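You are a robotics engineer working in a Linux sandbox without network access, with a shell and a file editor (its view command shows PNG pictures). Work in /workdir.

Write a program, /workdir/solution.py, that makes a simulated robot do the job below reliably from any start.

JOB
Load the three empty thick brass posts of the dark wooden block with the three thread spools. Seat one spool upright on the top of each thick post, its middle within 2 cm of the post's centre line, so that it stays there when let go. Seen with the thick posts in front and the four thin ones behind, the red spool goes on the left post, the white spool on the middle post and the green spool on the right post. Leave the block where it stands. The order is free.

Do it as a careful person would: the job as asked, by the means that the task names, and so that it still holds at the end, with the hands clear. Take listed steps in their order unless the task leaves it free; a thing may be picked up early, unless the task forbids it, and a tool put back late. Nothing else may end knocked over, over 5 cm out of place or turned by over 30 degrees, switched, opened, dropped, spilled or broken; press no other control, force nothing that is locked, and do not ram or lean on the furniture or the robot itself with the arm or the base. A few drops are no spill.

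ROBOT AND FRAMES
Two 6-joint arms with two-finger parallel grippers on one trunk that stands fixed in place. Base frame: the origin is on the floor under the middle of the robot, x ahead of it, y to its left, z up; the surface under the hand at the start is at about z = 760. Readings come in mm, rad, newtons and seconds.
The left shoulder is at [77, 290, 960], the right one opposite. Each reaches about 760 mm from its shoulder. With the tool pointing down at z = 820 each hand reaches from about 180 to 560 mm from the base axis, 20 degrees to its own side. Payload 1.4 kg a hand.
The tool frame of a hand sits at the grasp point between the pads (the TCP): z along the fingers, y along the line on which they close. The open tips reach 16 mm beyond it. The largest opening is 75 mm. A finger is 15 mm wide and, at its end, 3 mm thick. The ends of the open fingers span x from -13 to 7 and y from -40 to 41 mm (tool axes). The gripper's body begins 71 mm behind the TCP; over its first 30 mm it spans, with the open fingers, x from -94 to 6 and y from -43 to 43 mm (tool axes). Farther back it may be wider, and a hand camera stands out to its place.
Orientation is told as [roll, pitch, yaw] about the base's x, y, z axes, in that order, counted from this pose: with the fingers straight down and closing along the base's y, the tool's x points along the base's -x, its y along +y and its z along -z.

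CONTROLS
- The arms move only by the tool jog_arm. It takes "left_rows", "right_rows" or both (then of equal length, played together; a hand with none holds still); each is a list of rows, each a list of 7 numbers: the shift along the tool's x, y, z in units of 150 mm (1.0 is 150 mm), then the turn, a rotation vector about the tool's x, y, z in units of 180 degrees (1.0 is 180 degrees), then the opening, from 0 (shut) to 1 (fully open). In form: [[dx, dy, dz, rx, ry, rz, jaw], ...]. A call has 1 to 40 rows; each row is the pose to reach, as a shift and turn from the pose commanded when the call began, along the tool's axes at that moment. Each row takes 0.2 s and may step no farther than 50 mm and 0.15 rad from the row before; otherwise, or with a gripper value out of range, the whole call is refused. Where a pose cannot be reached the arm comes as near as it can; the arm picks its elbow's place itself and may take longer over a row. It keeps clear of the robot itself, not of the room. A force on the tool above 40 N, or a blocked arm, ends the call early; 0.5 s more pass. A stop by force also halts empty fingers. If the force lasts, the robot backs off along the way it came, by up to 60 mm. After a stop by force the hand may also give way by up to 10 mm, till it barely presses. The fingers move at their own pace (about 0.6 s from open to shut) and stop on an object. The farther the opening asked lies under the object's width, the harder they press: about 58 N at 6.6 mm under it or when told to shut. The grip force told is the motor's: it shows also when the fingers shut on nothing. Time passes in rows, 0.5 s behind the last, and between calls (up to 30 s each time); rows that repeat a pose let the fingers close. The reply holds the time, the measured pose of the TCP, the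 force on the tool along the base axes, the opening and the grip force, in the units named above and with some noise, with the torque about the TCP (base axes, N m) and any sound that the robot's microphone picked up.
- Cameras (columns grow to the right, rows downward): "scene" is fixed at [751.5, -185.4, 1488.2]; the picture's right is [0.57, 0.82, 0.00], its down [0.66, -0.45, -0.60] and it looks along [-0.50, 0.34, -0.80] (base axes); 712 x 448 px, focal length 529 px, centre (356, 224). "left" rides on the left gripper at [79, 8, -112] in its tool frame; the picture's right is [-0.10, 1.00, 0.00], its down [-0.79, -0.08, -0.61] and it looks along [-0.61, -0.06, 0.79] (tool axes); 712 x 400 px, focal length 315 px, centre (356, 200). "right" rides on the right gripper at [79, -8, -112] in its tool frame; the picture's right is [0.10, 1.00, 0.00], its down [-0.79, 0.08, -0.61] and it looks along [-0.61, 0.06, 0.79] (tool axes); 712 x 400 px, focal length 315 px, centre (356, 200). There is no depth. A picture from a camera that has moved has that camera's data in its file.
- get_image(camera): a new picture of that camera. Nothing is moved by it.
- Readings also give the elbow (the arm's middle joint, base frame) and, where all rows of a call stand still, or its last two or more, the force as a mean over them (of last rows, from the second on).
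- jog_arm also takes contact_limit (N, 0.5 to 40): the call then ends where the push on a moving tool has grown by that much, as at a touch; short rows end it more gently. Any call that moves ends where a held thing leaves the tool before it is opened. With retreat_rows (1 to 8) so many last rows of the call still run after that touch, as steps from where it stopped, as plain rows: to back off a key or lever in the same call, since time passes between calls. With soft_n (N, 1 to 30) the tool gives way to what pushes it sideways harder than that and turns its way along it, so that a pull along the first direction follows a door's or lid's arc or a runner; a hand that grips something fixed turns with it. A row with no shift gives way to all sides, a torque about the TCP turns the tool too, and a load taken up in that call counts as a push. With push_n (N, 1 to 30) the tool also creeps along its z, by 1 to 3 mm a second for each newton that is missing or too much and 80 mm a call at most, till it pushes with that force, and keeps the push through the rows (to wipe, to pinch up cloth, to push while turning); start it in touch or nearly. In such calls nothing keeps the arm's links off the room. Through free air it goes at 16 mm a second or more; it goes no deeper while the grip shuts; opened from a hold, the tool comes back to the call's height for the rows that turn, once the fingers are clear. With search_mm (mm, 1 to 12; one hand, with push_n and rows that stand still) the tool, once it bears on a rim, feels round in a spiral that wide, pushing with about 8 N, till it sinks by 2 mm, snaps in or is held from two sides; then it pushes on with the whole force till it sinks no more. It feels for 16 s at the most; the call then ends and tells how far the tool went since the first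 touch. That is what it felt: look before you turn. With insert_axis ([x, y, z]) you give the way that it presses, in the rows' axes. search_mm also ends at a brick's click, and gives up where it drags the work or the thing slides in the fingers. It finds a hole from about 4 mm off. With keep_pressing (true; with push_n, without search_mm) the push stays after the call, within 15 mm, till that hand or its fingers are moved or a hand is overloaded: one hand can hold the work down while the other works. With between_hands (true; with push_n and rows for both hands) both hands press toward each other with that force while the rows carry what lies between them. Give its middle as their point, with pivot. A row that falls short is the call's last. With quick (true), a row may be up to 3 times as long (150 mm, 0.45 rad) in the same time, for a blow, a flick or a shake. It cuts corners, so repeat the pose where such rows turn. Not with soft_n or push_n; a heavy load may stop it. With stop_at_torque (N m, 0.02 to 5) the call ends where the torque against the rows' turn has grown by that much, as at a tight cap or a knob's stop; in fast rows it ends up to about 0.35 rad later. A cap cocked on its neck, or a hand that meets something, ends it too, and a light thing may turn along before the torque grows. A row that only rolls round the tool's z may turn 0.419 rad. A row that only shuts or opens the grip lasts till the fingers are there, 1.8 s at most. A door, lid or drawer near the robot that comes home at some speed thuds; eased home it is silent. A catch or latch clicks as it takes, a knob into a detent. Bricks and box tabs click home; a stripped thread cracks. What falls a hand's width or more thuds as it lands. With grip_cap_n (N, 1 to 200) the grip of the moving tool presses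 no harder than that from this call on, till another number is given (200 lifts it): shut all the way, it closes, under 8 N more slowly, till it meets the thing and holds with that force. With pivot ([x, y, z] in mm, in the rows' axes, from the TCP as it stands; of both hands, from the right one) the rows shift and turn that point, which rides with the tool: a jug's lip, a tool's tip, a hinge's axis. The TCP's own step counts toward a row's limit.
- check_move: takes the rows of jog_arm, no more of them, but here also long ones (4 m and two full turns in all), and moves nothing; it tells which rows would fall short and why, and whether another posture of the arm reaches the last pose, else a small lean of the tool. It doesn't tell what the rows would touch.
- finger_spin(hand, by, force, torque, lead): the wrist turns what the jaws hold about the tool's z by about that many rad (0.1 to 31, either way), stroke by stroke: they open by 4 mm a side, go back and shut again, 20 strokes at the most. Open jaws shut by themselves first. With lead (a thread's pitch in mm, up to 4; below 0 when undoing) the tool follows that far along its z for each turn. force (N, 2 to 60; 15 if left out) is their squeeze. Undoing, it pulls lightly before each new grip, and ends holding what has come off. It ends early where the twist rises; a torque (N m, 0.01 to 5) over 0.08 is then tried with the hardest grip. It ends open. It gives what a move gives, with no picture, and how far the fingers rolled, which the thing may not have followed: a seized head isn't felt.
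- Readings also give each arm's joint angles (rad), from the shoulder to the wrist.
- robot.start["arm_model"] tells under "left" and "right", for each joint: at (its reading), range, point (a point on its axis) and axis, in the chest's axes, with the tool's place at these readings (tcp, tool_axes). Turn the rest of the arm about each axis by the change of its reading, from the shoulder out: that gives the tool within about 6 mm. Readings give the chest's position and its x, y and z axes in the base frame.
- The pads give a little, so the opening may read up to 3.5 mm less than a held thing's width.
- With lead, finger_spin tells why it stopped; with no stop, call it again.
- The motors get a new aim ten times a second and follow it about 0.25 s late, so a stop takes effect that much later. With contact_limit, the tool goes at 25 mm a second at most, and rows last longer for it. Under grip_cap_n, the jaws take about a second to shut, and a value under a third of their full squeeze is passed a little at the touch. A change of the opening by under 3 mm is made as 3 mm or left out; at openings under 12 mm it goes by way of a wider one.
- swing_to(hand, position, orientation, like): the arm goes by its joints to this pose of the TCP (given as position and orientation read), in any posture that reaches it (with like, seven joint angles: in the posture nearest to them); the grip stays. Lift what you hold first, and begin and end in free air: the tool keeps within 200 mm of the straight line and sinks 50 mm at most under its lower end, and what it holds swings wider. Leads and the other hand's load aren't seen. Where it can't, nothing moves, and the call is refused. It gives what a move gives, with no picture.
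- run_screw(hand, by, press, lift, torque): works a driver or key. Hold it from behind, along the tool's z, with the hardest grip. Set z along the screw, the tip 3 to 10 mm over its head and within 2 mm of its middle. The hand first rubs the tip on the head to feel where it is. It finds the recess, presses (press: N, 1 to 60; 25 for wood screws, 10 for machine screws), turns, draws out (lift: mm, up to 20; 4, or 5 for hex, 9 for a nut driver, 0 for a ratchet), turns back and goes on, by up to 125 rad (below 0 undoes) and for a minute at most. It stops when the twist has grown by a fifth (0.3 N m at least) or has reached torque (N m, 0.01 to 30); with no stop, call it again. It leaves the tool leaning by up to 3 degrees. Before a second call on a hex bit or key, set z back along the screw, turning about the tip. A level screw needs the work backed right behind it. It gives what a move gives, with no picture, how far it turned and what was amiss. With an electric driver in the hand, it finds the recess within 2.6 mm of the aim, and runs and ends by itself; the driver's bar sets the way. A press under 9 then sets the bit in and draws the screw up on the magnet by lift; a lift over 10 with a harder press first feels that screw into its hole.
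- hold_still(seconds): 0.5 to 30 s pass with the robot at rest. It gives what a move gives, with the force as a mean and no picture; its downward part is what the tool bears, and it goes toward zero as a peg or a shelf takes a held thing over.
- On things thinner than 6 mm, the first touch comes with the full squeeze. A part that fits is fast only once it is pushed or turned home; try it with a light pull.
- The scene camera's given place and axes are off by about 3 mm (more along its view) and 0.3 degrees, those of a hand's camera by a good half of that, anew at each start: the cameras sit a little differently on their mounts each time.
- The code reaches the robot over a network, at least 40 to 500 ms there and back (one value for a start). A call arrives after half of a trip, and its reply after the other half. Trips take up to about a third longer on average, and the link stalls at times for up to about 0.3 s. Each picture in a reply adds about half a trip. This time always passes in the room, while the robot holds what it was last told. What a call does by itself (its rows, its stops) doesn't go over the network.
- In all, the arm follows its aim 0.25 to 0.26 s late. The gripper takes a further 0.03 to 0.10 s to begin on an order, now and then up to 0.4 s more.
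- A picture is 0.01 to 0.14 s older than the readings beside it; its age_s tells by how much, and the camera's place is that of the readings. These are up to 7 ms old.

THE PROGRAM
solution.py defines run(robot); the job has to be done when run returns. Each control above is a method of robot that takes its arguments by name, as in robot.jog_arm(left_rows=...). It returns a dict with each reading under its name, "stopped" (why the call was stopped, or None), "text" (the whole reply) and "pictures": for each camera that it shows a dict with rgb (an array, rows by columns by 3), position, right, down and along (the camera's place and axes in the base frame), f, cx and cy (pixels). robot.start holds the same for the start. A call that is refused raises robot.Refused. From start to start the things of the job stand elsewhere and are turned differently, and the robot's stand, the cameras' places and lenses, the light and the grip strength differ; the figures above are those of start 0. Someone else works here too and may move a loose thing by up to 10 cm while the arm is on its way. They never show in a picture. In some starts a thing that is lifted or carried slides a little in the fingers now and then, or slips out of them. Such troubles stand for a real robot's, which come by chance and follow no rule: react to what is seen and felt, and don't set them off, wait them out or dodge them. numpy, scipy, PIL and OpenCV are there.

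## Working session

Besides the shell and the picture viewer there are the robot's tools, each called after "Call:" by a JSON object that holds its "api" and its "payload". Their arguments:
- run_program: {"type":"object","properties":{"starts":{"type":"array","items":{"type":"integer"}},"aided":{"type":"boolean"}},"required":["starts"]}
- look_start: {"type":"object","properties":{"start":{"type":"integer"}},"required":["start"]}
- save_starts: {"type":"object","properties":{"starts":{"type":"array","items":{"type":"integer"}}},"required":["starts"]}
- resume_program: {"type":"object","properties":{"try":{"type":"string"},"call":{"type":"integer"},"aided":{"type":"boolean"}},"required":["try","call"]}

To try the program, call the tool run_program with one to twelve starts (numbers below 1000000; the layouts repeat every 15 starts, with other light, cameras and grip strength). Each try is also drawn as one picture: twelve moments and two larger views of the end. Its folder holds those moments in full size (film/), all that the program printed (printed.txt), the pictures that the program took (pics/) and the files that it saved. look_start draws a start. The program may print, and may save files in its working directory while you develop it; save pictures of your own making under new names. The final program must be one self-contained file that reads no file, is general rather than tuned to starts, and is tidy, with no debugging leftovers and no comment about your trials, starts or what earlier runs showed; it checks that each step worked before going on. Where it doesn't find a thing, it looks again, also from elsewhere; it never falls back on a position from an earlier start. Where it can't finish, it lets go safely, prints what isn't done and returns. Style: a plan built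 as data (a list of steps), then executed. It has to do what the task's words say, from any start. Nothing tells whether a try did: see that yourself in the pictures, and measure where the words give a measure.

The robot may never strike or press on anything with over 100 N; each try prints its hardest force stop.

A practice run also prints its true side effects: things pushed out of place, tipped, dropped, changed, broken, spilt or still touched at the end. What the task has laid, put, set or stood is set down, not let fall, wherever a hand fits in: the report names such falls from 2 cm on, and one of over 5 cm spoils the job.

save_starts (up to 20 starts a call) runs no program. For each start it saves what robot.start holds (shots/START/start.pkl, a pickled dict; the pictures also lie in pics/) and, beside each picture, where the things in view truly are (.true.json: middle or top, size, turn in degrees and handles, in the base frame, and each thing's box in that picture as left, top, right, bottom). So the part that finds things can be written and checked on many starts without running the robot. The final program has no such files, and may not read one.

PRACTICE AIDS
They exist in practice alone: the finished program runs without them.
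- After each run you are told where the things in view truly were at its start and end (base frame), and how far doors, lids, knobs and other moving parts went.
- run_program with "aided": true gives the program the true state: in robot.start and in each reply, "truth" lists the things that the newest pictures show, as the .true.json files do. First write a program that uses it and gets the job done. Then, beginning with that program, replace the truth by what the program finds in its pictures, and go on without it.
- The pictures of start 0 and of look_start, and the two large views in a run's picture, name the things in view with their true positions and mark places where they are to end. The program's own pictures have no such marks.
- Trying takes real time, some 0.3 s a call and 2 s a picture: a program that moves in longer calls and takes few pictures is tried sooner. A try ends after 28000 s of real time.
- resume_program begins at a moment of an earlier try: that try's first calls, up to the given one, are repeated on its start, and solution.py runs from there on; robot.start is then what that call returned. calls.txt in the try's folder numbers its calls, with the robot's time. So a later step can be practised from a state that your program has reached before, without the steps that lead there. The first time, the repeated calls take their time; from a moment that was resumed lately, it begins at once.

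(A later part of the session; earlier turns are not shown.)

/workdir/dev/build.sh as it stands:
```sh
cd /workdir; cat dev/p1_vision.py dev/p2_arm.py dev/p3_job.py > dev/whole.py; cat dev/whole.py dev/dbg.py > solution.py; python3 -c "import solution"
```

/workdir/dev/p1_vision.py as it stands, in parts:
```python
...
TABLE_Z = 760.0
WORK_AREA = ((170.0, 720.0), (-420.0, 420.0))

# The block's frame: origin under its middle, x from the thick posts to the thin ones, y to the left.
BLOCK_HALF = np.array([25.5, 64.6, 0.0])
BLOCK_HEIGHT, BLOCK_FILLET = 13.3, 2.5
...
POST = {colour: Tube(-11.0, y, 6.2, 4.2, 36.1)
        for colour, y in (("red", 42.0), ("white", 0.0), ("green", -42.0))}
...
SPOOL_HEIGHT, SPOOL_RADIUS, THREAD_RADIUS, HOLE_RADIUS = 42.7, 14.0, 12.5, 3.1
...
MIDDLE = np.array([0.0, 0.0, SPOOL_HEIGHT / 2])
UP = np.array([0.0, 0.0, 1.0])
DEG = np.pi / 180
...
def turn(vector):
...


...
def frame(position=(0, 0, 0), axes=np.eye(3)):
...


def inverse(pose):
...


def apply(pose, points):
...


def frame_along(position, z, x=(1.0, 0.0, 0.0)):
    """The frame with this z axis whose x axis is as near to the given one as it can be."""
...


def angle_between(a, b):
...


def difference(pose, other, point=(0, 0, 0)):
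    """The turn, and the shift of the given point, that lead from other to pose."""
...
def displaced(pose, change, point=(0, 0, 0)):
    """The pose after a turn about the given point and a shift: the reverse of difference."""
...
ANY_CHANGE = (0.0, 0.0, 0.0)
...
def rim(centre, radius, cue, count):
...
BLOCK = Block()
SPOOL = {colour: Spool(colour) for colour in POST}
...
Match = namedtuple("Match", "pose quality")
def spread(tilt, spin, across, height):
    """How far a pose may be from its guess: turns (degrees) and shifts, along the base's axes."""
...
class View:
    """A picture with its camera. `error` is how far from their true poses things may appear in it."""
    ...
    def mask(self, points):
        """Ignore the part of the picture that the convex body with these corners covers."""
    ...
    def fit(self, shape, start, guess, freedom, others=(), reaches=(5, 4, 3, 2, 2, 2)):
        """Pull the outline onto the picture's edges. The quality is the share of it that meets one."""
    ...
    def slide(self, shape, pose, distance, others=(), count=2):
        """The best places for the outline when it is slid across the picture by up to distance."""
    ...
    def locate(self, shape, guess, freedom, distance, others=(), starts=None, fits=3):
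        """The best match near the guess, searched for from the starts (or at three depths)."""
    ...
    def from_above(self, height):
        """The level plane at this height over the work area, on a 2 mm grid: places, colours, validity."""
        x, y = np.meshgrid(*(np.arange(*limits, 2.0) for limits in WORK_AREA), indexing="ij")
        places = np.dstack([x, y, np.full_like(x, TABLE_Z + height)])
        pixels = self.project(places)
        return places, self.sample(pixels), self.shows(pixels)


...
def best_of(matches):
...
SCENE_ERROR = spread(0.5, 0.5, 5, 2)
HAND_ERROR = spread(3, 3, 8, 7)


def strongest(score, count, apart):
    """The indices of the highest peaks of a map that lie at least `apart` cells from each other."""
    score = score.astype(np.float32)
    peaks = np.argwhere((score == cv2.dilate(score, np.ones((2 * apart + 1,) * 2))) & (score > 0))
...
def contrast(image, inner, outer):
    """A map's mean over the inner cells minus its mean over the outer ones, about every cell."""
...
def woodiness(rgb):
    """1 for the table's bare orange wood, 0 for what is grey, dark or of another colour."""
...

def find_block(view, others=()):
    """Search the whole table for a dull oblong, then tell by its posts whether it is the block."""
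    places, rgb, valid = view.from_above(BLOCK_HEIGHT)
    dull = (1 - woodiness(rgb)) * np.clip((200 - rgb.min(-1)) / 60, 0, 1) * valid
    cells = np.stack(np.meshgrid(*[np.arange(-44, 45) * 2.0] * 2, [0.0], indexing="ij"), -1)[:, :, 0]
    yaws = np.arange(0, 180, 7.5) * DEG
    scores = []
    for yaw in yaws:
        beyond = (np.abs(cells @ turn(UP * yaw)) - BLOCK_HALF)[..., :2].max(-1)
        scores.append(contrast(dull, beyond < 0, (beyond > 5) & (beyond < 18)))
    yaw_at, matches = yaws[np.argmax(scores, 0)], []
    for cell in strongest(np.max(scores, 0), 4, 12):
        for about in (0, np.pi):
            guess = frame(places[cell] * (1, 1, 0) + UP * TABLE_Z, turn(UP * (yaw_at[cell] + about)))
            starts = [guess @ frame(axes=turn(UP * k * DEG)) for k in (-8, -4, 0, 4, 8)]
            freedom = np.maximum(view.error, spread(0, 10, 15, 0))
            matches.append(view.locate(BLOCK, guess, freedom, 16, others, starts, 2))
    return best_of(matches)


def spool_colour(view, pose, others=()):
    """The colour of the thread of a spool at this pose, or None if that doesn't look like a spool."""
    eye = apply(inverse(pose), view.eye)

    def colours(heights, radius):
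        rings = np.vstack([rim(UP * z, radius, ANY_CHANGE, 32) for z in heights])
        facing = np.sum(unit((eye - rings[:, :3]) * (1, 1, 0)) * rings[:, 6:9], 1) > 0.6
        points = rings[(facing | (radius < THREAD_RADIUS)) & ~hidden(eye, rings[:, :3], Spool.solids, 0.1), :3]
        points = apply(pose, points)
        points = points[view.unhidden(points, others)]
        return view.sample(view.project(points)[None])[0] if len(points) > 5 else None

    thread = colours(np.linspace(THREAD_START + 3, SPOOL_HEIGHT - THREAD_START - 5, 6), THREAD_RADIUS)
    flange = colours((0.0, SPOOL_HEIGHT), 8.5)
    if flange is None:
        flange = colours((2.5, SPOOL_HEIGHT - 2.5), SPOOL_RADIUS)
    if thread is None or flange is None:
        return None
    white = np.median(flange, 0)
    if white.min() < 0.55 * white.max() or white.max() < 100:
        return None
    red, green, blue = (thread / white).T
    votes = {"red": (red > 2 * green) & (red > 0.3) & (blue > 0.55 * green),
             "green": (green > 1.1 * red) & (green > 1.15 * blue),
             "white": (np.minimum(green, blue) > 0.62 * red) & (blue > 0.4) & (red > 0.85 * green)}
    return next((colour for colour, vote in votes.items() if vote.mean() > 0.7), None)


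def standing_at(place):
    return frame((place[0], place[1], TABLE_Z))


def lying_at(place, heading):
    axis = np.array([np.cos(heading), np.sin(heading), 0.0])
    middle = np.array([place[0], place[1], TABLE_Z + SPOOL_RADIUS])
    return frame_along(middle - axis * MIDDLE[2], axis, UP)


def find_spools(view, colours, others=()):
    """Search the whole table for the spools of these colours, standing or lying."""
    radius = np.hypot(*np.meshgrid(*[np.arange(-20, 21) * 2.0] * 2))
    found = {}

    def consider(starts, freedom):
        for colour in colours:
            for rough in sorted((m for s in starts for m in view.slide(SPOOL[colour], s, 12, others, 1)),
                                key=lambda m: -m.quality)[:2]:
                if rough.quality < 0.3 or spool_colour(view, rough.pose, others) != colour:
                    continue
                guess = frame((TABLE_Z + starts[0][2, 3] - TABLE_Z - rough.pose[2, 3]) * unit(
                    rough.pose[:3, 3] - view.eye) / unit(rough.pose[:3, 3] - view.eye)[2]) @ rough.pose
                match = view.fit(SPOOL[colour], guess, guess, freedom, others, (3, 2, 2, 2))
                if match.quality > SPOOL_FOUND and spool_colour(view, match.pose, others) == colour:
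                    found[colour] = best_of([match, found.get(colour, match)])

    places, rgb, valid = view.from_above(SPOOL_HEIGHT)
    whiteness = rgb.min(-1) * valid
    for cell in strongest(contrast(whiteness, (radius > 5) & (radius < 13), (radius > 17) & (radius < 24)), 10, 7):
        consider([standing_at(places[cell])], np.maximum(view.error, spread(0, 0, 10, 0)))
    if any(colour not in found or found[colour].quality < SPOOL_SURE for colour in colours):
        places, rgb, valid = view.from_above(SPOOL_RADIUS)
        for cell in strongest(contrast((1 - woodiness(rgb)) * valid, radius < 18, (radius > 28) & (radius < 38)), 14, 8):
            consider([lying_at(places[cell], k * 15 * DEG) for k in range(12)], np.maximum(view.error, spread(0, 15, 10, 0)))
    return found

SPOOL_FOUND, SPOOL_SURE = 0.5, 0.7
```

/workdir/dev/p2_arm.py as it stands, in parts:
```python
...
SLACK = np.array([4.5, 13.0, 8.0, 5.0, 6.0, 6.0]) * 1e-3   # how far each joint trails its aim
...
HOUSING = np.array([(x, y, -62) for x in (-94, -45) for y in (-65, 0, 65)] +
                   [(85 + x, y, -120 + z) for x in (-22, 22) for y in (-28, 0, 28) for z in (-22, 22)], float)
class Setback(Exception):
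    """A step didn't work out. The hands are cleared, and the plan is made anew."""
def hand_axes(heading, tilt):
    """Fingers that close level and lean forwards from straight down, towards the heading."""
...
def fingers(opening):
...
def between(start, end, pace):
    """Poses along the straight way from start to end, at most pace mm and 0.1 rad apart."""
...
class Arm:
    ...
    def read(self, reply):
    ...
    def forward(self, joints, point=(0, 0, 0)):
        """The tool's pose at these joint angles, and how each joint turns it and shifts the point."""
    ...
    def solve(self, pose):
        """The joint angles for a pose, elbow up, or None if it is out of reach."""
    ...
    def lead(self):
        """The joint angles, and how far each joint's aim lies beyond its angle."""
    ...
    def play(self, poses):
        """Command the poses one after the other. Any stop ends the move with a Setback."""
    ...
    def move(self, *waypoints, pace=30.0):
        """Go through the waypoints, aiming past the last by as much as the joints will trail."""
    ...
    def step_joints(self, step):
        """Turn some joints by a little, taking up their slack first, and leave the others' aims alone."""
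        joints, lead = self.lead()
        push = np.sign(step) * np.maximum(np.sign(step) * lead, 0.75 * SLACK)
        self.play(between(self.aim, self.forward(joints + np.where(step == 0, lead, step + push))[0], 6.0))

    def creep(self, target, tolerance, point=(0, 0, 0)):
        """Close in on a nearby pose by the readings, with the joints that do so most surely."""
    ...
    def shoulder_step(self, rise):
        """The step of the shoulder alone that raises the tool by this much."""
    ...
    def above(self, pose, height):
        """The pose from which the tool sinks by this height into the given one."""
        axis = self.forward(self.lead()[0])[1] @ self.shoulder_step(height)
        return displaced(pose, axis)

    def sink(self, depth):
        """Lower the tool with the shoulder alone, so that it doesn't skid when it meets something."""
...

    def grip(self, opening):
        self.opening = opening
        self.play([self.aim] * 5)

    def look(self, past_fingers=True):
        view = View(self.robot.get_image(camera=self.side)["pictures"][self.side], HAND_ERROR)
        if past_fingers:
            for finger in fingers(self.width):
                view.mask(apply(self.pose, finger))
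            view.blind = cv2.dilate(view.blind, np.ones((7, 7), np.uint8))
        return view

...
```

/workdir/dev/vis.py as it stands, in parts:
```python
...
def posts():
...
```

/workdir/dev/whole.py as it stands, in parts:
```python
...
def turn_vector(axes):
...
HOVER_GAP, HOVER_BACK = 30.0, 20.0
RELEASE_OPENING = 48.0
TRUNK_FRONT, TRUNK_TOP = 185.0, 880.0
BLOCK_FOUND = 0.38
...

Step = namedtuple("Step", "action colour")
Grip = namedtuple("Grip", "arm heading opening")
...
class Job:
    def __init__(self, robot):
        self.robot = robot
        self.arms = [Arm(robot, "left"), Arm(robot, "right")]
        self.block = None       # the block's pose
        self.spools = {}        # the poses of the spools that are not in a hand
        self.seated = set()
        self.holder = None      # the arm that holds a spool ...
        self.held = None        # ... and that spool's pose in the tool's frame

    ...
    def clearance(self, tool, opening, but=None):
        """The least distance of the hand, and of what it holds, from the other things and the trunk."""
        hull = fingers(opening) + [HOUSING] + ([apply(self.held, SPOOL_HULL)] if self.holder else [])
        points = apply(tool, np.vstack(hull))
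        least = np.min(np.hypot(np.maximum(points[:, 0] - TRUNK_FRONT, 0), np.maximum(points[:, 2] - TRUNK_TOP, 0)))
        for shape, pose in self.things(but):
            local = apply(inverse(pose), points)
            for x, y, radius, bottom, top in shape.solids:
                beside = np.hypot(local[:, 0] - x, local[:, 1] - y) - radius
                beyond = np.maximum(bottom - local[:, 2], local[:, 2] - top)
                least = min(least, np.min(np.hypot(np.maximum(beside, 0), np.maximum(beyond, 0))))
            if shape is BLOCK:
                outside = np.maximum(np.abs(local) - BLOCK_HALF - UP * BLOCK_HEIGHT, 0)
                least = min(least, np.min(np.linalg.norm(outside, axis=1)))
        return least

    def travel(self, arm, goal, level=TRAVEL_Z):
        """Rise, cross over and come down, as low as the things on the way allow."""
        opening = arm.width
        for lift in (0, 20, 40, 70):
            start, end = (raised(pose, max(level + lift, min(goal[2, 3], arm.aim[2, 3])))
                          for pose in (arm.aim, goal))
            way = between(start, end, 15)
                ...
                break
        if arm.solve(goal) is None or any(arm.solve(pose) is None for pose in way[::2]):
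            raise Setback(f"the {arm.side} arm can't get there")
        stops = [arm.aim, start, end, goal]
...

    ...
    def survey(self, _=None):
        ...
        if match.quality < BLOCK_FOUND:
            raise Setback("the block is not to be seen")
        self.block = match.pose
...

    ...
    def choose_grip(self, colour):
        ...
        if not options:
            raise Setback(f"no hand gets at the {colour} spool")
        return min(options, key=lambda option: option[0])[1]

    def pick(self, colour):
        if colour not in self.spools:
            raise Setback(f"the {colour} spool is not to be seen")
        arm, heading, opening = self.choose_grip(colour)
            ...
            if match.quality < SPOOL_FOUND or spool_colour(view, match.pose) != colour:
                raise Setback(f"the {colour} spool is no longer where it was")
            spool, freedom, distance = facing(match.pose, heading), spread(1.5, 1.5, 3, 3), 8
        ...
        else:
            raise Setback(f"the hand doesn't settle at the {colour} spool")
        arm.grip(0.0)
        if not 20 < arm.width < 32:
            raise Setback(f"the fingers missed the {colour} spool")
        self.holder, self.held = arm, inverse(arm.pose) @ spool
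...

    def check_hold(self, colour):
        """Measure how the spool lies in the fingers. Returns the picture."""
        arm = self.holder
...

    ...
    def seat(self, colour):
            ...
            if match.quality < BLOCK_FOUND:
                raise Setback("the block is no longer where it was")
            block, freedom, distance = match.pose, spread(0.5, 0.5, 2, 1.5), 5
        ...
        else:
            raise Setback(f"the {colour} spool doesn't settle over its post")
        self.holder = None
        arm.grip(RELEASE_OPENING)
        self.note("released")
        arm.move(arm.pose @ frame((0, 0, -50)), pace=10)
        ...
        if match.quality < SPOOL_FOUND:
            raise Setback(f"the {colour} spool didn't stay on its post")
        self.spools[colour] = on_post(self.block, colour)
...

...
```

```bash
cd /workdir && cat > dev/p3_job.py <<'EOF'


# ---------------------------------------------------------------- grips

TILT = 35 * DEG             # gives the reach, and lets the hand's camera see under the spool
FLATTEST = 43 * DEG         # any flatter, and that camera comes near the table
SAFE_LEAN = 20 * DEG        # let go with this lean, a spool drops back on its foot
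TRAVEL_Z = TABLE_Z + 150
TRUNK_FRONT, TRUNK_TOP = 185.0, 880.0
CLUTTER_HEIGHT = 35.0
RELEASE_OPENING = 48.0
HOVER_GAP, HOVER_BACK = 30.0, 20.0
SPOOL_HULL = np.vstack([rim(UP * z, SPOOL_RADIUS, ANY_CHANGE, 12)[:, :3] for z in (0, 21, SPOOL_HEIGHT)])
LYING = frame(UP * SPOOL_RADIUS, turn((0, np.pi / 2, 0)))

# A hold is the tool's pose in the frame of the spool. Only the first one can seat it. The second
# leans backwards over a lying spool, so that it can be stood up; the others only bring it elsewhere.
HOLD = frame(UP * 27, hand_axes(0, TILT))
LYING_HOLDS = [frame((-7, 0, MIDDLE[2] - 7 * np.tan(tilt)), hand_axes(0, np.pi / 2 + tilt))
               for tilt in (-30 * DEG, 0.0, 30 * DEG)]

Grip = namedtuple("Grip", "arm spool hold opening")


def direction(heading):
    return np.array([np.cos(heading), np.sin(heading), 0.0])


def wrapped(angle):
    return (angle + np.pi) % (2 * np.pi) - np.pi


def spun(pose, x):
    """The pose turned about its own z axis so that its x axis points as near as it can to this one."""
    return frame_along(pose[:3, 3], pose[:3, 2], x)


def lifted(pose, height):
    return frame(UP * height) @ pose


def stands(spool):
    return abs(spool[2, 2]) > 0.7


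def on_post(block, colour):
    post = POST[colour]
    return block @ frame((post.x, post.y, post.top))


def distance_to(shape, pose, points):
    local, gaps = apply(inverse(pose), points), []
    for x, y, radius, bottom, top in shape.solids:
        beside = np.hypot(local[:, 0] - x, local[:, 1] - y) - radius
        beyond = np.maximum(bottom - local[:, 2], local[:, 2] - top)
        gaps.append(np.hypot(np.maximum(beside, 0), np.maximum(beyond, 0)))
    if shape is BLOCK:
        gaps.append(np.linalg.norm(np.maximum(np.abs(local) - BLOCK_HALF - UP * BLOCK_HEIGHT, 0), axis=1))
    return np.min(gaps)


def strain(arm, *poses):
    """A cost that grows as the poses come near the end of the arm's reach; infinite beyond it."""
    room = min(arm.room(pose) for pose in poses)
    return 6 * max(0.6 - room, 0) if room > 0 else np.inf


def cheapest(options, complaint):
    cost, choice = min(options, key=lambda option: option[0], default=(np.inf, None))
    if cost == np.inf:
        raise Setback(complaint)
    return choice


# ---------------------------------------------------------------- the job

class Job:
    def __init__(self, robot):
        self.robot = robot
        self.arms = [Arm(robot, "left"), Arm(robot, "right")]
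        self.block = None       # the block's pose
        self.spools = {}        # the poses of the spools that are not in a hand
        self.seated = set()
        self.clutter = None     # a map of where the table isn't bare
        self.holder = None      # the arm that holds a spool,
        self.held_colour = None
        self.held = None        # and that spool's pose in the tool's frame

    # ---- what is in the way

    def things(self, but=None):
        found = [(SPOOL[colour], pose) for colour, pose in self.spools.items() if colour != but]
        return found + ([(BLOCK, self.block)] if self.block is not None else [])

    def hull(self, tool, opening):
        load = [apply(self.held, SPOOL_HULL)] if self.holder else []
        return apply(tool, np.vstack(fingers(opening) + [HOUSING] + load))

    def clearance(self, tool, opening, but=None):
        """The least distance of the hand, and of what it holds, from the other things and the trunk."""
        points = self.hull(tool, opening)
        trunk = np.hypot(np.maximum(points[:, 0] - TRUNK_FRONT, 0), np.maximum(points[:, 2] - TRUNK_TOP, 0))
        return min([trunk.min()] + [distance_to(shape, pose, points) for shape, pose in self.things(but)])

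    def cluttered(self, points):
        """How much of the table isn't bare under those of the points that come near it."""
        low = points[points[:, 2] < TABLE_Z + CLUTTER_HEIGHT]
        cells = np.clip((low[:, :2] - np.array(WORK_AREA)[:, 0]) / MAP_CELL, 0, np.array(self.clutter.shape) - 1)
        return self.clutter[tuple(cells.astype(int).T)].max(initial=0)

    def travel(self, arm, goal, level=TRAVEL_Z):
        """Rise, cross over and come down, as low as the things on the way allow."""
        level = max(level, min(goal[2, 3], arm.aim[2, 3]))
        for rise in (0, 20, 40, 70):
            start, end = (lifted(pose, max(level + rise - pose[2, 3], 0)) for pose in (arm.aim, goal))
            way = between(start, end, 15)
            if all(self.clearance(pose, arm.width) > 14 for pose in way[1:]):
                break
        if any(arm.solve(pose) is None for pose in way[::2] + [goal]):
            raise Setback(f"the {arm.side} arm can't get there")
        stops = [arm.aim, start, end, goal]
        arm.move(*([b for a, b in zip(stops, stops[1:]) if not np.allclose(a, b)] or [goal]))

    def park(self, arm):
        rest = frame((260, 290 * arm.sign, 980), hand_axes(-25 * DEG * arm.sign, 20 * DEG))
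        if np.linalg.norm(arm.pose[:3, 3] - rest[:3, 3]) > 25:
            self.travel(arm, rest)

    # ---- looking

    def scene(self):
        view = View(self.robot.get_image(camera="scene")["pictures"]["scene"], SCENE_ERROR)
        _, rgb, valid = view.from_above(5.0)
        self.clutter = cv2.blur((1 - woodiness(rgb) * valid).astype(np.float32), (13, 13))
        return view

    def views(self):
        """Pictures of the table: two by the scene camera, then by the hands from several sides."""
        yield self.scene()
        yield self.scene()
        for x, y, heading in ((330, 90, -15), (420, 200, -60), (300, 230, 10)):
            for arm in self.arms:
                self.travel(arm, frame((x, y * arm.sign, 930), hand_axes(heading * DEG * arm.sign, 0)))
                view = arm.look()
                self.park(arm)
                yield view

    def survey(self, _=None):
        """With the hands out of the way, find the block and the spools anew."""
        for arm in self.arms:
            self.park(arm)
        last_block, last_seated = self.block, self.seated
        self.block, self.spools, self.seated = None, {}, set()
        for view in self.views():
            if self.block is None:
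                self.block = find_block(view, last_block)
            if self.block is not None:
                for colour in POST.keys() - self.spools.keys():
                    if is_seated(view, self.block, colour, self.things()):
                        self.spools[colour] = on_post(self.block, colour)
                        self.seated.add(colour)
                self.spools.update(find_spools(view, POST.keys() - self.spools.keys(), self.things()))
            self.note("survey", view=view)
            if len(self.spools) == len(POST):
                break
        if self.block is None:
            raise Setback("the block is not to be seen")
        if last_seated - self.seated:
            raise Setback("a spool has left its post")

    def check_hold(self):
        """Measure how the spool lies in the fingers. Returns the picture."""
        arm, shape = self.holder, SPOOL[self.held_colour]
        if arm.width < EMPTY_WIDTH:
            raise Setback(f"the {self.held_colour} spool slipped out")
        view = arm.look()
        blind, view.blind = view.blind, np.zeros_like(view.blind)
        guess = arm.pose @ self.held
        match = view.locate(shape, guess, spread(4, 4, 3, 4), 8)
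        change = difference(match.pose, guess, MIDDLE)
        if match.quality < SPOOL_SURE or np.any(np.abs(change) > spread(3, 3, 3, 3)):
            starts = [displaced(guess, np.r_[arm.pose[:3, 1] * angle, 0, 0, 0], arm.pose[:3, 3] * 0 + MIDDLE)
                      for angle in np.arange(-40, 41, 10) * DEG]
            other = view.locate(shape, guess, spread(20, 20, 5, 8), 18, starts=starts, fits=4)
            match = other if other.quality > match.quality + 0.04 else match
        self.note("hold", match=match, view=view)
        if match.quality < SPOOL_HELD:
            raise Setback(f"the {self.held_colour} spool is not to be seen in the hand")
        change = difference(spun(match.pose, guess[:3, 0]), guess, MIDDLE)
        slid = np.any(np.abs(change) > spread(2, 2, 2, 1.5))
        self.held = inverse(arm.pose) @ displaced(guess, change * (1.0 if slid else 0.5), MIDDLE)
        view.blind = blind
        return view

    # ---- choosing how to grip and where to let go

    def seat_options(self, arm, colour, hold=HOLD):
        """The headings with which this arm could seat the spool, each with its cost."""
        post = on_post(self.block, colour)
        neighbours = [self.spools[other] for other in self.seated - {colour}]
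        for aside in np.arange(-100, 101, 5) * DEG:
            heading = arm.bearing(post[:3, 3]) + aside
            spool = spun(post, direction(heading))
            if any(x < 0 and abs(y) < 35 for x, y, _ in (apply(inverse(spool), n[:3, 3]) for n in neighbours)):
                continue
            tool = spool @ hold
            jaws = apply(tool, np.vstack(fingers(2 * SPOOL_RADIUS) + fingers(RELEASE_OPENING)))
            clear = min([self.clearance(tool, opening, colour) + 5 for opening in (2 * SPOOL_RADIUS, RELEASE_OPENING)] +
                        [distance_to(SPOOL[colour], neighbour, jaws) for neighbour in neighbours])
            if clear > 4:
                yield max(11 - clear, 0) + 2 * abs(aside) + strain(arm, tool, lifted(tool, HOVER_GAP + 10)), heading

    def grip_options(self, colour, arm, spool, hold):
        """The ways to take a spool with this hold, each with its cost."""
        tool = spool @ hold
        cost = strain(arm, tool, lifted(tool, 70))
        others = [apply(inverse(spool), pose[:3, 3]) for other, pose in self.spools.items() if other != colour]
        cost += 8 * any(stands(spool) and -120 < x < 0 and abs(y) < 30 for x, y, _ in others)
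        for extra, opening in ((0, 64.0), (3, 50.0), (8, 40.0)) if cost < np.inf else ():
            clear = self.clearance(tool, opening, colour)
            if clear > 2:
                clutter = self.cluttered(apply(tool, HOUSING))
                yield cost + extra + max(18 - clear, 0) + 15 * clutter, Grip(arm, spool, hold, opening)

    def grips(self, colour, to_seat):
        """All ways to take a spool, or only those after which the same hand can seat it."""
        spool = self.spools[colour]
        for arm in self.arms:
            if stands(spool):
                bearing = arm.bearing(spool[:3, 3])
                seats = self.seat_options(arm, colour) if to_seat else [(0, bearing)]
                later, wanted = min(seats, default=(np.inf, 0))
                for heading in bearing + np.arange(-100, 101, 10) * DEG if later < np.inf else ():
                    for cost, grip in self.grip_options(colour, arm, spun(spool, direction(heading)), HOLD):
                        yield cost + later + 2 * abs(wrapped(heading - wanted)), grip
            elif not to_seat:
                for axis in (spool[:3, 2], -spool[:3, 2]):
                    lying = frame_along(apply(spool, MIDDLE) - axis * MIDDLE[2], axis, -UP)
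                    for hold in LYING_HOLDS:
                        for cost, grip in self.grip_options(colour, arm, lying, hold):
                            yield cost + 15 * (hold is not LYING_HOLDS[0]), grip

    def rest_options(self):
        """Free places for the held spool, with their costs: standing if it can be stood up from this hold."""
        arm, hold = self.holder, inverse(self.held)
        lean = max(np.arctan2(hold[0, 2], -hold[2, 2]) - FLATTEST, 0)
        upright = lean < SAFE_LEAN
        rest = frame(UP * SPOOL_RADIUS * np.sin(lean), turn((0, lean, 0))) if upright else LYING
        for x in np.arange(290, 451, 32):
            for y in np.arange(-160, 161, 32):
                place = np.array([x, y, TABLE_Z])
                around = place + rim(0, 25, ANY_CHANGE, 8)[:, :3]
                space = min([60] + [distance_to(shape, pose, place[None] + 20 * UP) for shape, pose in self.things()])
                cost = 60 * self.cluttered(np.vstack([around, place])) + (60 - space) + np.hypot(x - 370, y) / 20
                for aside in np.array([0, -35, 35] if upright else [0, -45, 45, -90, 90]) * DEG if space > 35 else ():
                    spool = frame(place, turn(UP * (arm.bearing(place) + aside))) @ rest
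                    yield cost + abs(aside), spool, [spool @ hold] + ([] if upright else [spool @ LYING_HOLDS[0]])

    # ---- the steps

    def pick_to_seat(self, colour):
        self.pick(colour, True)

    def pick(self, colour, to_seat=False):
        if colour not in self.spools:
            raise Setback(f"the {colour} spool is not to be seen")
        arm, true, hold, opening = cheapest(self.grips(colour, to_seat), f"no hand gets at the {colour} spool")
        spool, arm.opening = arm.apparent(true), opening
        self.travel(arm, lifted(spool @ hold, 25) @ frame((0, 0, -45)))
        freedom, distance = np.maximum(HAND_ERROR, spread(0, 10, 0, 0)), 24
        for height in (24, 0, 0, 0, 0, 0):
            view = arm.look()
            match = view.locate(SPOOL[colour], spool, freedom, distance)
            self.note("pick", match=match, view=view, colour=colour, hold=hold, arm=arm, true=true)
            if match.quality < SPOOL_NEAR or spool_colour(view, match.pose) != colour:
                raise Setback(f"the {colour} spool is no longer where it was")
            spool, freedom, distance = spun(match.pose, true[:3, 0]), spread(1.5, 3, 3, 3), 8
            if np.all(np.abs(apply(inverse(spool), arm.pose[:3, 3]) - hold[:3, 3]) < (2.5, 1.8, 2.5)):
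                break
            arm.creep(lifted(spool @ hold, height), spread(2, 3, 2, 4) if height else spread(1.5, 3, 0.9, 1.5))
        else:
            raise Setback(f"the hand doesn't settle at the {colour} spool")
        arm.error = difference(spool, true)
        self.holder, self.held_colour, self.held = arm, colour, inverse(arm.pose) @ spool
        del self.spools[colour]
        self.seated.discard(colour)
        arm.grip(0.0)
        if not EMPTY_WIDTH < arm.width < 2 * SPOOL_RADIUS + 4:
            self.holder = None
            raise Setback(f"the fingers missed the {colour} spool")
        arm.move(lifted(arm.pose, 30), pace=12)
        self.check_hold()

    def let_go(self):
        arm, self.holder = self.holder, None
        arm.grip(RELEASE_OPENING)
        self.note("released")
        arm.move(arm.pose @ frame((0, 0, -50)), pace=10)

    def put_down(self, colour):
        arm = self.holder
        self.scene()
        options = sorted(self.rest_options(), key=lambda option: option[0])[:60]
        spool = cheapest([(cost + strain(arm, *tools) + 2 * max(25 - self.clearance(tools[0], RELEASE_OPENING), 0) +
                           20 * self.cluttered(apply(tools[0], HOUSING)), spool) for cost, spool, tools in options],
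                         f"there is no free place for the {colour} spool")
        hover = lifted(arm.apparent(spool) @ inverse(self.held), 25)
        self.travel(arm, hover, hover[2, 3])
        self.check_hold()
        arm.creep(lifted(arm.apparent(spool) @ inverse(self.held), 12), spread(2, 5, 4, 2.5))
        arm.touch_down(7.0)
        self.note("put", text=str(spool[:3, 3]))
        self.let_go()

    def seat(self, colour):
        arm = self.holder
        heading = cheapest(self.seat_options(arm, colour, inverse(self.held)), f"the {colour} spool's post is out of reach")
        block = displaced(self.block, arm.error, apply(inverse(self.block), on_post(self.block, colour)[:3, 3]))

        def seating_pose():
            return spun(on_post(block, colour), direction(heading)) @ inverse(self.held)

        hover = frame(UP * HOVER_GAP - direction(heading) * HOVER_BACK) @ seating_pose()
        self.travel(arm, hover, hover[2, 3])
        freedom, distance, stage = HAND_ERROR, 24, "hovering"
        for _ in range(16):
            view = self.check_hold()
            if np.any(np.abs(difference(inverse(self.held), HOLD)) > spread(10, 10, 9, 9)):
                raise Setback(f"the {colour} spool has slid too far in the fingers")
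            others = [(SPOOL[colour], arm.pose @ self.held)] + [(SPOOL[c], on_post(block, c)) for c in self.seated]
            match = view.locate(BLOCK, block, freedom, distance, others, fits=5)
            self.note("seat", match=match, spool=inverse(on_post(match.pose, colour)) @ arm.pose @ self.held, gap=stage, view=view, others=others)
            if match.quality < BLOCK_NEAR:
                raise Setback("the block is no longer where it was")
            block, freedom, distance = match.pose, spread(0.5, 0.5, 2, 1.5), 5
            spool = inverse(on_post(block, colour)) @ arm.pose @ self.held
            height, upright = spool[2, 3], angle_between(spool[:3, 2], UP) < 3.5 * DEG
            off = np.hypot(*difference(arm.above(seating_pose(), height), arm.pose, self.held[:3, 3])[3:5])
            if stage == "down" and np.hypot(*spool[:2, 3]) < 2.0 and height < 2.5 and upright:
                break
            if stage != "hovering" and off < 1.2 and height < 8 and upright:
                stage = "down"
                arm.sink(max(height, 0) + 1.0)
                continue
            if stage == "down":
                arm.sink(-4.0)
            gap, tolerance = (12, spread(2, 4, 1.5, 3)) if stage == "hovering" or off > 5 else (5, spread(1.8, 4, 0.6, 1.8))
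            stage = "aligning"
            arm.creep(arm.above(seating_pose(), gap), tolerance, self.held[:3, 3])
        else:
            raise Setback(f"the {colour} spool doesn't settle over its post")
        self.let_go()
        view = arm.look()
        self.note("after", view=view)
        if not is_seated(view, block, colour):
            raise Setback(f"the {colour} spool didn't stay on its post")
        self.spools[colour] = on_post(self.block, colour)
        self.seated.add(colour)

    def clear_hands(self, _=None):
        """After a setback: set down what is still held, and open and raise the hands."""
        for arm in self.arms:
            if arm.pose[2, 3] < TRAVEL_Z - 20:
                if arm is not self.holder or arm.width < EMPTY_WIDTH:
                    arm.grip(max(arm.opening, 2 * SPOOL_RADIUS + 10))
                arm.move(lifted(arm.pose, 25), pace=12)
        if self.holder and self.holder.opening == 0 and self.holder.width > EMPTY_WIDTH:
            self.put_down(self.held_colour)
        self.holder = None

    def note(self, *a, **k):
        pass


# ---------------------------------------------------------------- the plan

Step = namedtuple("Step", "action colour", defaults=[None])
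MOST_PLANS = 14


def make_plan(job):
    """The steps that are left, as far as they can be foreseen from where things are now."""
    def shift(colour):
        return [Step(Job.pick, colour), Step(Job.put_down, colour), Step(Job.survey)]

    # The fingers don't fit between two seated spools, so the middle one goes first.
    loose = [colour for colour in ("white", "red", "green") if colour not in job.seated]
    if loose == ["white"] and "white" in job.spools:
        return shift("green")
    plan = []
    for colour in (colour for colour in loose if colour in job.spools):
        if not any(cost < np.inf for cost, _ in job.grips(colour, to_seat=True)):
            return plan + shift(colour)
        plan += [Step(Job.pick_to_seat, colour), Step(Job.seat, colour), Step(Job.survey)]
    return plan


def run(robot):
    job = Job(robot)
    plan = [Step(Job.survey)]
    for _ in range(MOST_PLANS):
        try:
            for step in plan:
                step.action(job, step.colour)
            plan = make_plan(job)
        except (Setback, robot.Refused) as setback:
            print(f"Setback: {setback}.")
            plan = [Step(Job.clear_hands), Step(Job.survey)]
        if not plan:
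            break
    missing = [colour for colour in POST if colour not in job.seated]
    print(f"Not seated: {', '.join(missing)}." if missing else "All three spools are seated.")
EOF
python3 - <<'EOF'
p=open('/workdir/dev/p1_vision.py').read()
p=p.replace('''WORK_AREA = ((170.0, 720.0), (-420.0, 420.0))
''','''WORK_AREA = ((170.0, 720.0), (-420.0, 420.0))
MAP_CELL = 2.0
''')
p=p.replace('np.arange(*limits, 2.0)','np.arange(*limits, MAP_CELL)').replace(", on a 2 mm grid: places",", as maps: places")
p=p.replace('''HAND_ERROR = spread(3, 3, 8, 7)
''','''HAND_ERROR = spread(3, 3, 8, 7)

# The least quality of a match: in a search of the table, and close up where the thing is expected.
BLOCK_FOUND, BLOCK_NEAR = 0.42, 0.33
SPOOL_FOUND, SPOOL_NEAR, SPOOL_HELD, SPOOL_SURE = 0.5, 0.42, 0.3, 0.6
''')
p=p.replace('\nSPOOL_FOUND, SPOOL_SURE = 0.5, 0.7\n','')
p=p.replace('\nSPOOL_FOUND, SPOOL_SURE = 0.5, 0.7','')
a=p.index('def find_block'); b=p.index('def spool_colour')
p=p[:a]+'''def find_block(view, last=None):
    """The block's pose, or None: search the table for dull oblongs, and tell the block by its posts."""
    places, rgb, valid = view.from_above(BLOCK_HEIGHT)
    dull = (1 - woodiness(rgb)) * np.clip((200 - rgb.min(-1)) / 60, 0, 1) * valid
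    cells = np.stack(np.meshgrid(*[np.arange(-44, 45) * MAP_CELL] * 2, [0.0], indexing="ij"), -1)[:, :, 0]
    yaws, scores = np.arange(0, 180, 7.5) * DEG, []
    for yaw in yaws:
        beyond = (np.abs(cells @ turn(UP * yaw)) - BLOCK_HALF)[..., :2].max(-1)
        scores.append(contrast(dull, beyond < 0, (beyond > 5) & (beyond < 18)))
    yaw_at = yaws[np.argmax(scores, 0)]
    guesses = [standing_at(places[cell]) @ frame(axes=turn(UP * (yaw_at[cell] + about)))
               for cell in strongest(np.max(scores, 0), 4, 12) for about in (0, np.pi)]
    freedom, matches = np.maximum(view.error, spread(0, 10, 15, 0)), []
    for guess in guesses + ([] if last is None else [last]):
        starts = [guess @ frame(axes=turn(UP * k * DEG)) for k in (-8, -4, 0, 4, 8)]
        matches.append(view.locate(BLOCK, guess, freedom, 16, (), starts, 2))
    best = best_of(matches)
    LAST_Q['block'] = sorted(round(m.quality, 2) for m in matches)[::-1][:4]
    return best.pose if best.quality > BLOCK_FOUND else None


'''+p[b:]
a=p.index('    red, green, blue = (thread / white).T'); b=p.index('def standing_at')
p=p[:a]+'''    red, green, blue = (thread / white).T
    LAST_Q['rgb'] = np.round(np.median(thread / white, 0), 2).tolist()
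    votes = {"red": (red > 2.2 * green) & (red > 0.2) & (blue > 0.55 * green),
             "green": (green > 0.8 * red) & (green > 1.15 * blue) & (np.minimum(red, blue) < 0.4),
             "white": (green > 0.55 * red) & (blue > 0.6 * green) & (blue > 0.3) & (red > 0.85 * green)}
    return next((colour for colour, vote in votes.items() if vote.mean() > 0.7), None)


def on_post(block, colour):
    post = POST[colour]
    return block @ frame((post.x, post.y, post.top))


def is_seated(view, block, colour, others=()):
    """Whether the spool of this colour shows upright on its post."""
    post = on_post(block, colour)
    match = view.locate(SPOOL[colour], post, spread(2, 2, 3, 2), 7, others)
    LAST_Q['seated ' + colour] = round(match.quality, 2)
    return (match.quality > SPOOL_NEAR and spool_colour(view, match.pose, others) == colour and
            np.all(np.abs(difference(match.pose, post)) < spread(10, 180, 10, 8)))


'''+p[b:]
a=p.index('def find_spools')
p=p[:a]+'''def find_spools(view, colours, others=()):
    """The poses of the spools of these colours that show on the table, standing or lying."""
    radius = np.hypot(*np.meshgrid(*[np.arange(-20, 21) * MAP_CELL] * 2))
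    freedom = np.maximum(view.error, spread(0, 15, 10, 0))
    best = {colour: Match(None, SPOOL_FOUND) for colour in colours}

    def consider(starts):
        for colour in colours:
            shape = SPOOL[colour]
            slid = [(match, start) for start in starts for match in view.slide(shape, start, 12, others, 1)]
            for match, start in sorted(slid, key=lambda pair: -pair[0].quality)[:2]:
                if match.quality > 0.25 and spool_colour(view, match.pose, others) == colour:
                    sight = apply(match.pose, MIDDLE) - view.eye
                    guess = frame(sight * (start[2, 3] - match.pose[2, 3]) / sight[2]) @ match.pose
                    match = view.fit(shape, guess, guess, freedom, others, (3, 2, 2, 2))
                    if spool_colour(view, match.pose, others) == colour:
                        best[colour] = best_of([best[colour], match])

    places, rgb, valid = view.from_above(SPOOL_HEIGHT)
    rings = contrast(rgb.min(-1) * valid, (radius > 5) & (radius < 13), (radius > 17) & (radius < 24))
    for cell in strongest(rings, 10, 7):
        consider([standing_at(places[cell])])
    if any(match.quality < 0.75 for match in best.values()):
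        places, rgb, valid = view.from_above(SPOOL_RADIUS)
        blobs = contrast((1 - woodiness(rgb)) * valid, radius < 18, (radius > 28) & (radius < 38))
        for cell in strongest(blobs, 14, 8):
            consider([lying_at(places[cell], k * 15 * DEG) for k in range(12)])
    LAST_Q.update({c: round(m.quality, 2) for c, m in best.items()})
    return {colour: match.pose for colour, match in best.items() if match.pose is not None}

LAST_Q = {}
'''
open('/workdir/dev/p1_vision.py','w').write(p)

p=open('/workdir/dev/p3_job.py').read()
p=p.replace('''def on_post(block, colour):
    post = POST[colour]
    return block @ frame((post.x, post.y, post.top))


''','')
p=p.replace("arm.pose[:3, 3] * 0 + MIDDLE","MIDDLE").replace("RELEASE_OPENING = 48.0\n","RELEASE_OPENING, EMPTY_WIDTH = 48.0, 19.0\n")
open('/workdir/dev/p3_job.py','w').write(p)

p=open('/workdir/dev/p2_arm.py').read()
a=p.index('    def grip(')
p=p[:a]+'''    def touch_down(self, depth):
        """Sink by this depth, then step by step until the tool no longer follows."""
        self.sink(depth)
        for _ in range(10):
            height = self.pose[2, 3]
            self.sink(3.5)
            if height - self.pose[2, 3] < 1.2:
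                return
        raise Setback(f"the {self.side} hand meets no table")

    def grip(self, opening):
        self.opening = opening
        self.play([self.aim] * 5)

    def look(self):
        view = View(self.robot.get_image(camera=self.side)["pictures"][self.side], HAND_ERROR)
        for finger in fingers(self.width):
            view.mask(apply(self.pose, finger))
        view.blind = cv2.dilate(view.blind, np.ones((7, 7), np.uint8))
        return view

    def apparent(self, pose):
        """Where a thing near the hand is expected to appear to its camera."""
        return displaced(pose, self.error)
'''
p=p.replace("0.75 * SLACK)","0.85 * SLACK)")
p=p.replace('''        axis = self.forward(self.lead()[0])[1] @ self.shoulder_step(height)
        return displaced(pose, axis)''','''        return displaced(pose, self.forward(self.lead()[0])[1] @ self.shoulder_step(height))''')
open('/workdir/dev/p2_arm.py','w').write(p)
EOF
cat > dev/dbg.py <<'EOF'


import pickle, time as _time, traceback as _tb
np.set_printoptions(precision=1, suppress=True, linewidth=200)
_LOG, _TXT = [], []
_run = run
class _Spy:
    def __init__(s, r): s._r = r; s.start = r.start; s.Refused = r.Refused; s.truth = None; s.n = 0; s.t = 0; s.pic = None
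    def jog_arm(s, **k):
        rep = s._r.jog_arm(**k); s.n += 1; s.t = rep['time']
        if rep['stopped']: _TXT.append(f"{s.n:3d} STOP {rep['stopped']}")
        snd = [l for l in rep['text'].splitlines() if 'sound' in l.lower() or 'heard' in l.lower()]
        if snd: _TXT.append(f"{s.n:3d} {snd}")
        return rep
    def get_image(s, **k):
        rep = s._r.get_image(**k); s.n += 1; s.truth = rep.get('truth'); s.pic = rep['pictures'][k['camera']]
        return rep
    def __getattr__(s, k): s.n += 1; return getattr(s._r, k)
def _note(self, tag, **k):
    r = self.robot; o = f'{r.n:3d} t{r.t:5.1f} {tag}'
    m = k.get('match')
    if m: o += f" q{m.quality:.2f}"
    if tag == 'pick' and m.pose is not None:
        sp = spun(m.pose, k['true'][:3, 0]); c = spool_colour(k['view'], m.pose)
        o += f" {k['colour']}={c} {LAST_Q.get('rgb')} {k['arm'].side} miss {apply(inverse(sp), k['arm'].pose[:3, 3]) - k['hold'][:3, 3]} err {difference(sp, k['true'])[3:]}"
    if tag == 'hold' and m.pose is not None:
        h = HOLD @ inverse(self.holder.pose) @ m.pose
        o += f" w{self.holder.width} mid {apply(h, MIDDLE) - MIDDLE} lean {np.degrees(h[:2, 2])}"
    if tag in ('survey', 'after'):
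        o += f" {LAST_Q} seated {self.seated} " + ' '.join(f"{c}{apply(p, MIDDLE).round()}{'' if stands(p) else 'L'}" for c, p in self.spools.items() if c not in self.seated)
        if self.block is not None: o += f" block {self.block[:3, 3]}"
        LAST_Q.clear()
    if 'spool' in k: o += f" {k.get('gap')} foot {k['spool'][:3, 3]} lean {np.degrees(k['spool'][:2, 2])}"
    if 'text' in k: o += ' ' + k['text']
    if r.truth and tag in ('seat', 'after'):
        b = [t for t in r.truth if 'stand' in t['name']]
        if b:
            B = frame(np.array(b[0]['centre']) - [0, 0, 20], turn(UP * (b[0]['yaw'] + 90) * DEG))
            for t in r.truth:
                if t['name'] == 'thread spool' and t['centre'][2] > 800:
                    p = apply(inverse(B), t['centre']); y = min((42, 0, -42), key=lambda y: abs(y - p[1]))
                    if y == POST[self.held_colour].y: o += f" TRUE{p - [-11, y, 57.4]}t{t['tilt']}"
    _TXT.append(o)
    _LOG.append(dict(tag=tag, n=r.n, pic={a: b for a, b in r.pic.items() if a != 'rgb'} if r.pic else None, truth=r.truth,
                     pose=m.pose if m else None, q=m.quality if m else None, colour=k.get('colour') or self.held_colour, stage=k.get('gap'),
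                     others=[(getattr(s, 'colour', 'block'), p) for s, p in k.get('others', [])],
                     arms={a.side: (a.pose, a.width) for a in self.arms}, spool=k.get('spool'), block=self.block, spools=dict(self.spools)))
Job.note = _note
_play = Arm.play
def _lplay(s, poses):
    a0, j0 = s.solve(s.aim), s.solve(s.pose)
    try: _play(s, poses)
    finally: _LOG.append(dict(tag='play', n=s.robot.n, side=s.side, a0=a0, j0=j0, a1=s.solve(poses[-1]), j1=s.solve(s.pose), rows=len(poses), width=s.width))
Arm.play = _lplay
_print = print
def print(*a):
    _TXT.append('>>> ' + ' '.join(map(str, a))); _print(*a)
def run(robot):
    t = _time.process_time()
    try: _run(_Spy(robot))
    finally:
        pickle.dump(_LOG, open('log.pkl', 'wb')); _TXT.append(f'cpu {_time.process_time() - t:.1f}')
        open('notes.txt', 'w').write('\n'.join(_TXT) + '\n')
EOF
sh dev/build.sh; cat dev/t_scene.py
```

```text
import sys,pickle,time,json,glob;sys.path.insert(0,'dev')
from p1_vision import *
np.set_printoptions(precision=1,suppress=True,linewidth=190)
for s in [int(a) for a in sys.argv[1:]]:
    st=pickle.load(open(f'shots/{s}/start.pkl','rb'));T=json.load(open(f'shots/{s}/pics/000_scene.true.json'))['things']
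    v=View(st['pictures']['scene'],SCENE_ERROR);t=time.time()
    b=find_block(v);t1=time.time();f=find_spools(v,list(POST),[(BLOCK,b.pose)]);t2=time.time()
    tb=[x for x in T if 'stand' in x['name']][0];ts=sorted([x['centre'] for x in T if 'spool' in x['name']],key=lambda c:-c[1])
    o=f"{s} B {b.quality:.2f} {apply(b.pose,[0,0,20])-tb['centre']} {np.degrees(turn_vector(b.pose[:3,:3]))[2]-tb['yaw']-90:.1f} |"
    for c,tc in zip(POST,ts):
        o+=f" {c} {f[c].quality:.2f} {apply(f[c].pose,MIDDLE)-tc}{'' if f[c].pose[2,2]>.9 else 'LYING'}" if c in f else f' {c} MISSING'
    print(o,f'{t1-t:.1f} {t2-t1:.1f}')
```

```bash
cd /workdir && cat > dev/t_scene.py <<'EOF'
import sys,pickle,time,json,glob;sys.path.insert(0,'dev')
from whole import *
np.set_printoptions(precision=1,suppress=True,linewidth=190)
cam=sys.argv[1]
for s in [int(a) for a in sys.argv[2:]]:
    st=pickle.load(open(f'shots/{s}/start.pkl','rb'));T=json.load(open(f'shots/{s}/pics/000_scene.true.json'))['things']
    v=View(st['pictures'][cam],SCENE_ERROR if cam=='scene' else HAND_ERROR);t=time.time()
    b=find_block(v);t1=time.time();f=find_spools(v,list(POST),[(BLOCK,b)] if b is not None else []);t2=time.time()
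    tb=[x for x in T if 'stand' in x['name']][0];ts=sorted([x['centre'] for x in T if 'spool' in x['name']],key=lambda c:-c[1])
    o=f"{s} B {LAST_Q['block']} "+(f"{np.linalg.norm(apply(b,[0,0,20])-tb['centre']):.1f} {np.degrees(turn_vector(b[:3,:3]))[2]-tb['yaw']-90:.1f} |" if b is not None else 'MISSING')
    for c,tc in zip(POST,ts):
        if c in f: spool_colour(v,f[c])
        o+=f" {c[0]} {LAST_Q[c]:.2f} {np.linalg.norm(apply(f[c],MIDDLE)-tc):.1f}{'' if f[c][2,2]>.9 else 'LYING'} {LAST_Q['rgb']}" if c in f else f' {c} MISSING'
    if b is not None: o+=' seated '+str([c for c in POST if is_seated(v,b,c)])+str(max(LAST_Q['seated '+c] for c in POST))
    print(o.replace(', ',' '),f'{t2-t:.0f}s')
EOF
python3 dev/t_scene.py scene $(seq 15 34)
```

```text
15 B [0.49 0.36 0.35 0.34] 9.2 0.8 | r 0.86 7.9 [0.6100000143051147 0.15000000596046448 0.10999999940395355] w 0.90 8.5 [0.8100000023841858 0.7599999904632568 0.7400000095367432] g 0.85 8.7 [0.23999999463558197 0.4099999964237213 0.20000000298023224] seated []0.2 2s
16 B [0.59 0.41 0.41 0.41] 0.7 0.1 | r 0.83 1.5 [0.6499999761581421 0.1899999976158142 0.17000000178813934] w 0.87 1.1 [0.8799999952316284 0.8600000143051147 0.8899999856948853] g 0.88 0.9 [0.28999999165534973 0.5099999904632568 0.30000001192092896] seated []0.12 2s
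17 B [0.7 0.35 0.35 0.35] 3.1 -0.1 | r 0.84 2.7 [0.5799999833106995 0.14000000059604645 0.10000000149011612] w 0.88 2.7 [0.7099999785423279 0.6499999761581421 0.6299999952316284] g 0.88 2.7 [0.2800000011920929 0.44999998807907104 0.23000000417232513] seated []0.09 2s
18 B [0.77 0.41 0.38 0.24] 4.1 -0.1 | r 0.92 3.2 [0.699999988079071 0.18000000715255737 0.1599999964237213] w 0.85 3.3 [0.8399999737739563 0.7900000214576721 0.8100000023841858] g 0.91 2.7 [0.3100000023841858 0.49000000953674316 0.2800000011920929] seated []0.11 2s
19 B [0.69 0.32 0.23 0.19] 1.0 0.1 | r 0.87 2.4 [0.5 0.10999999940395355 0.09000000357627869] w 0.92 1.8 [0.6700000166893005 0.6000000238418579 0.5799999833106995] g 0.89 1.3 [0.23000000417232513 0.3499999940395355 0.17000000178813934] seated []0.08 2s
20 B [0.49 0.32 0.28 0.23] 6.2 -0.1 | r 0.81 5.0 [0.699999988079071 0.18000000715255737 0.15000000596046448] w 0.87 5.9 [0.9100000262260437 0.8600000143051147 0.8600000143051147] g 0.90 7.0 [0.2800000011920929 0.46000000834465027 0.25] seated []0.1 2s
21 B [0.68 0.23 0.18 0.17] 1.5 0.0 | r 0.86 4.2 [0.5099999904632568 0.11999999731779099 0.10000000149011612] w 0.87 3.2 [0.5899999737739563 0.5299999713897705 0.5199999809265137] g 0.87 3.1 [0.2199999988079071 0.3100000023841858 0.1599999964237213] seated []0.13 2s
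22 B [0.56 0.29 0.28 0.25] 6.8 -0.0 | r 0.74 9.0 [0.5 0.11999999731779099 0.09000000357627869] w 0.75 7.4 [0.6700000166893005 0.5400000214576721 0.49000000953674316] g 0.80 8.5 [0.23999999463558197 0.28999999165534973 0.12999999523162842] seated []0.3 3s
23 B [0.74 0.3 0.28 0.27] 4.2 -0.1 | r 0.85 5.0 [0.5699999928474426 0.12999999523162842 0.10000000149011612] w 0.89 5.5 [0.7599999904632568 0.6600000262260437 0.6200000047683716] g 0.88 6.6 [0.2800000011920929 0.3799999952316284 0.1899999976158142] seated []0.2 2s
24 B [0.66 0.26 0.22 0.19] 6.0 -0.1 | r 0.86 5.1 [0.5 0.12999999523162842 0.07999999821186066] w 0.89 5.8 [0.6399999856948853 0.5400000214576721 0.5199999809265137] g 0.86 5.7 [0.2199999988079071 0.2800000011920929 0.14000000059604645] seated []0.18 2s
25 B [0.56 0.31 0.24 0.22] 5.7 0.2 | r 0.87 4.6 [0.5799999833106995 0.14000000059604645 0.10000000149011612] w 0.93 5.4 [0.7400000095367432 0.6100000143051147 0.5600000023841858] g 0.89 5.7 [0.27000001072883606 0.36000001430511475 0.18000000715255737] seated []0.23 2s
26 B [0.77 0.24 0.24 0.2] 5.6 0.1 | r 0.89 7.4 [0.49000000953674316 0.11999999731779099 0.07999999821186066] w 0.82 6.6 [0.75 0.6499999761581421 0.5799999833106995] g 0.89 7.4 [0.25999999046325684 0.3700000047683716 0.17000000178813934] seated []0.14 2s
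27 B [0.36 0.3 0.27 0.27] MISSING r 0.79 17.4 [0.6600000262260437 0.1899999976158142 0.15000000596046448] w 0.83 16.1 [0.8799999952316284 0.8299999833106995 0.75] g 0.84 16.1 [0.33000001311302185 0.4399999976158142 0.2199999988079071] 3s
28 B [0.8 0.39 0.2 0.17] 5.5 -0.3 | r 0.91 6.2 [0.6700000166893005 0.15000000596046448 0.12999999523162842] w 0.93 5.8 [0.8500000238418579 0.8100000023841858 0.8600000143051147] g 0.93 5.1 [0.27000001072883606 0.46000000834465027 0.25999999046325684] seated []0.12 2s
29 B [0.36 0.35 0.33 0.33] MISSING r 0.83 1.9 [0.5600000023841858 0.11999999731779099 0.09000000357627869] w 0.76 2.3 [0.5600000023841858 0.47999998927116394 0.4399999976158142] g 0.92 2.6 [0.23000000417232513 0.3499999940395355 0.17000000178813934] 2s
30 B [0.73 0.35 0.33 0.26] 1.3 -0.3 | r 0.89 2.7 [0.6800000071525574 0.15000000596046448 0.12999999523162842] w 0.93 1.8 [0.8799999952316284 0.8100000023841858 0.8199999928474426] g 0.92 1.8 [0.25 0.4300000071525574 0.23000000417232513] seated []0.09 2s
31 B [0.6 0.38 0.38 0.37] 1.6 -0.1 | r 0.88 1.8 [0.5899999737739563 0.12999999523162842 0.10000000149011612] w 0.85 1.5 [0.7200000286102295 0.6299999952316284 0.5899999737739563] g 0.91 2.7 [0.23000000417232513 0.36000001430511475 0.18000000715255737] seated []0.11 2s
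32 B [0.76 0.29 0.25 0.24] 1.1 0.3 | r 0.86 1.5 [0.5899999737739563 0.12999999523162842 0.09000000357627869] w 0.91 0.8 [0.7799999713897705 0.699999988079071 0.6800000071525574] g 0.90 0.7 [0.27000001072883606 0.4300000071525574 0.2199999988079071] seated []0.11 2s
33 B [0.44 0.38 0.33 0.3] 10.9 0.4 | r 0.72 3.9 [0.6200000047683716 0.18000000715255737 0.15000000596046448] w 0.85 3.1 [0.75 0.6800000071525574 0.6399999856948853] g 0.88 2.7 [0.25999999046325684 0.3700000047683716 0.1899999976158142] seated []0.33 3s
34 B [0.77 0.41 0.4 0.35] 4.9 0.1 | r 0.87 5.6 [0.550000011920929 0.1599999964237213 0.10999999940395355] w 0.77 5.5 [0.7400000095367432 0.6299999952316284 0.5799999833106995] g 0.88 6.2 [0.30000001192092896 0.3700000047683716 0.1899999976158142] seated []0.15 2s
```

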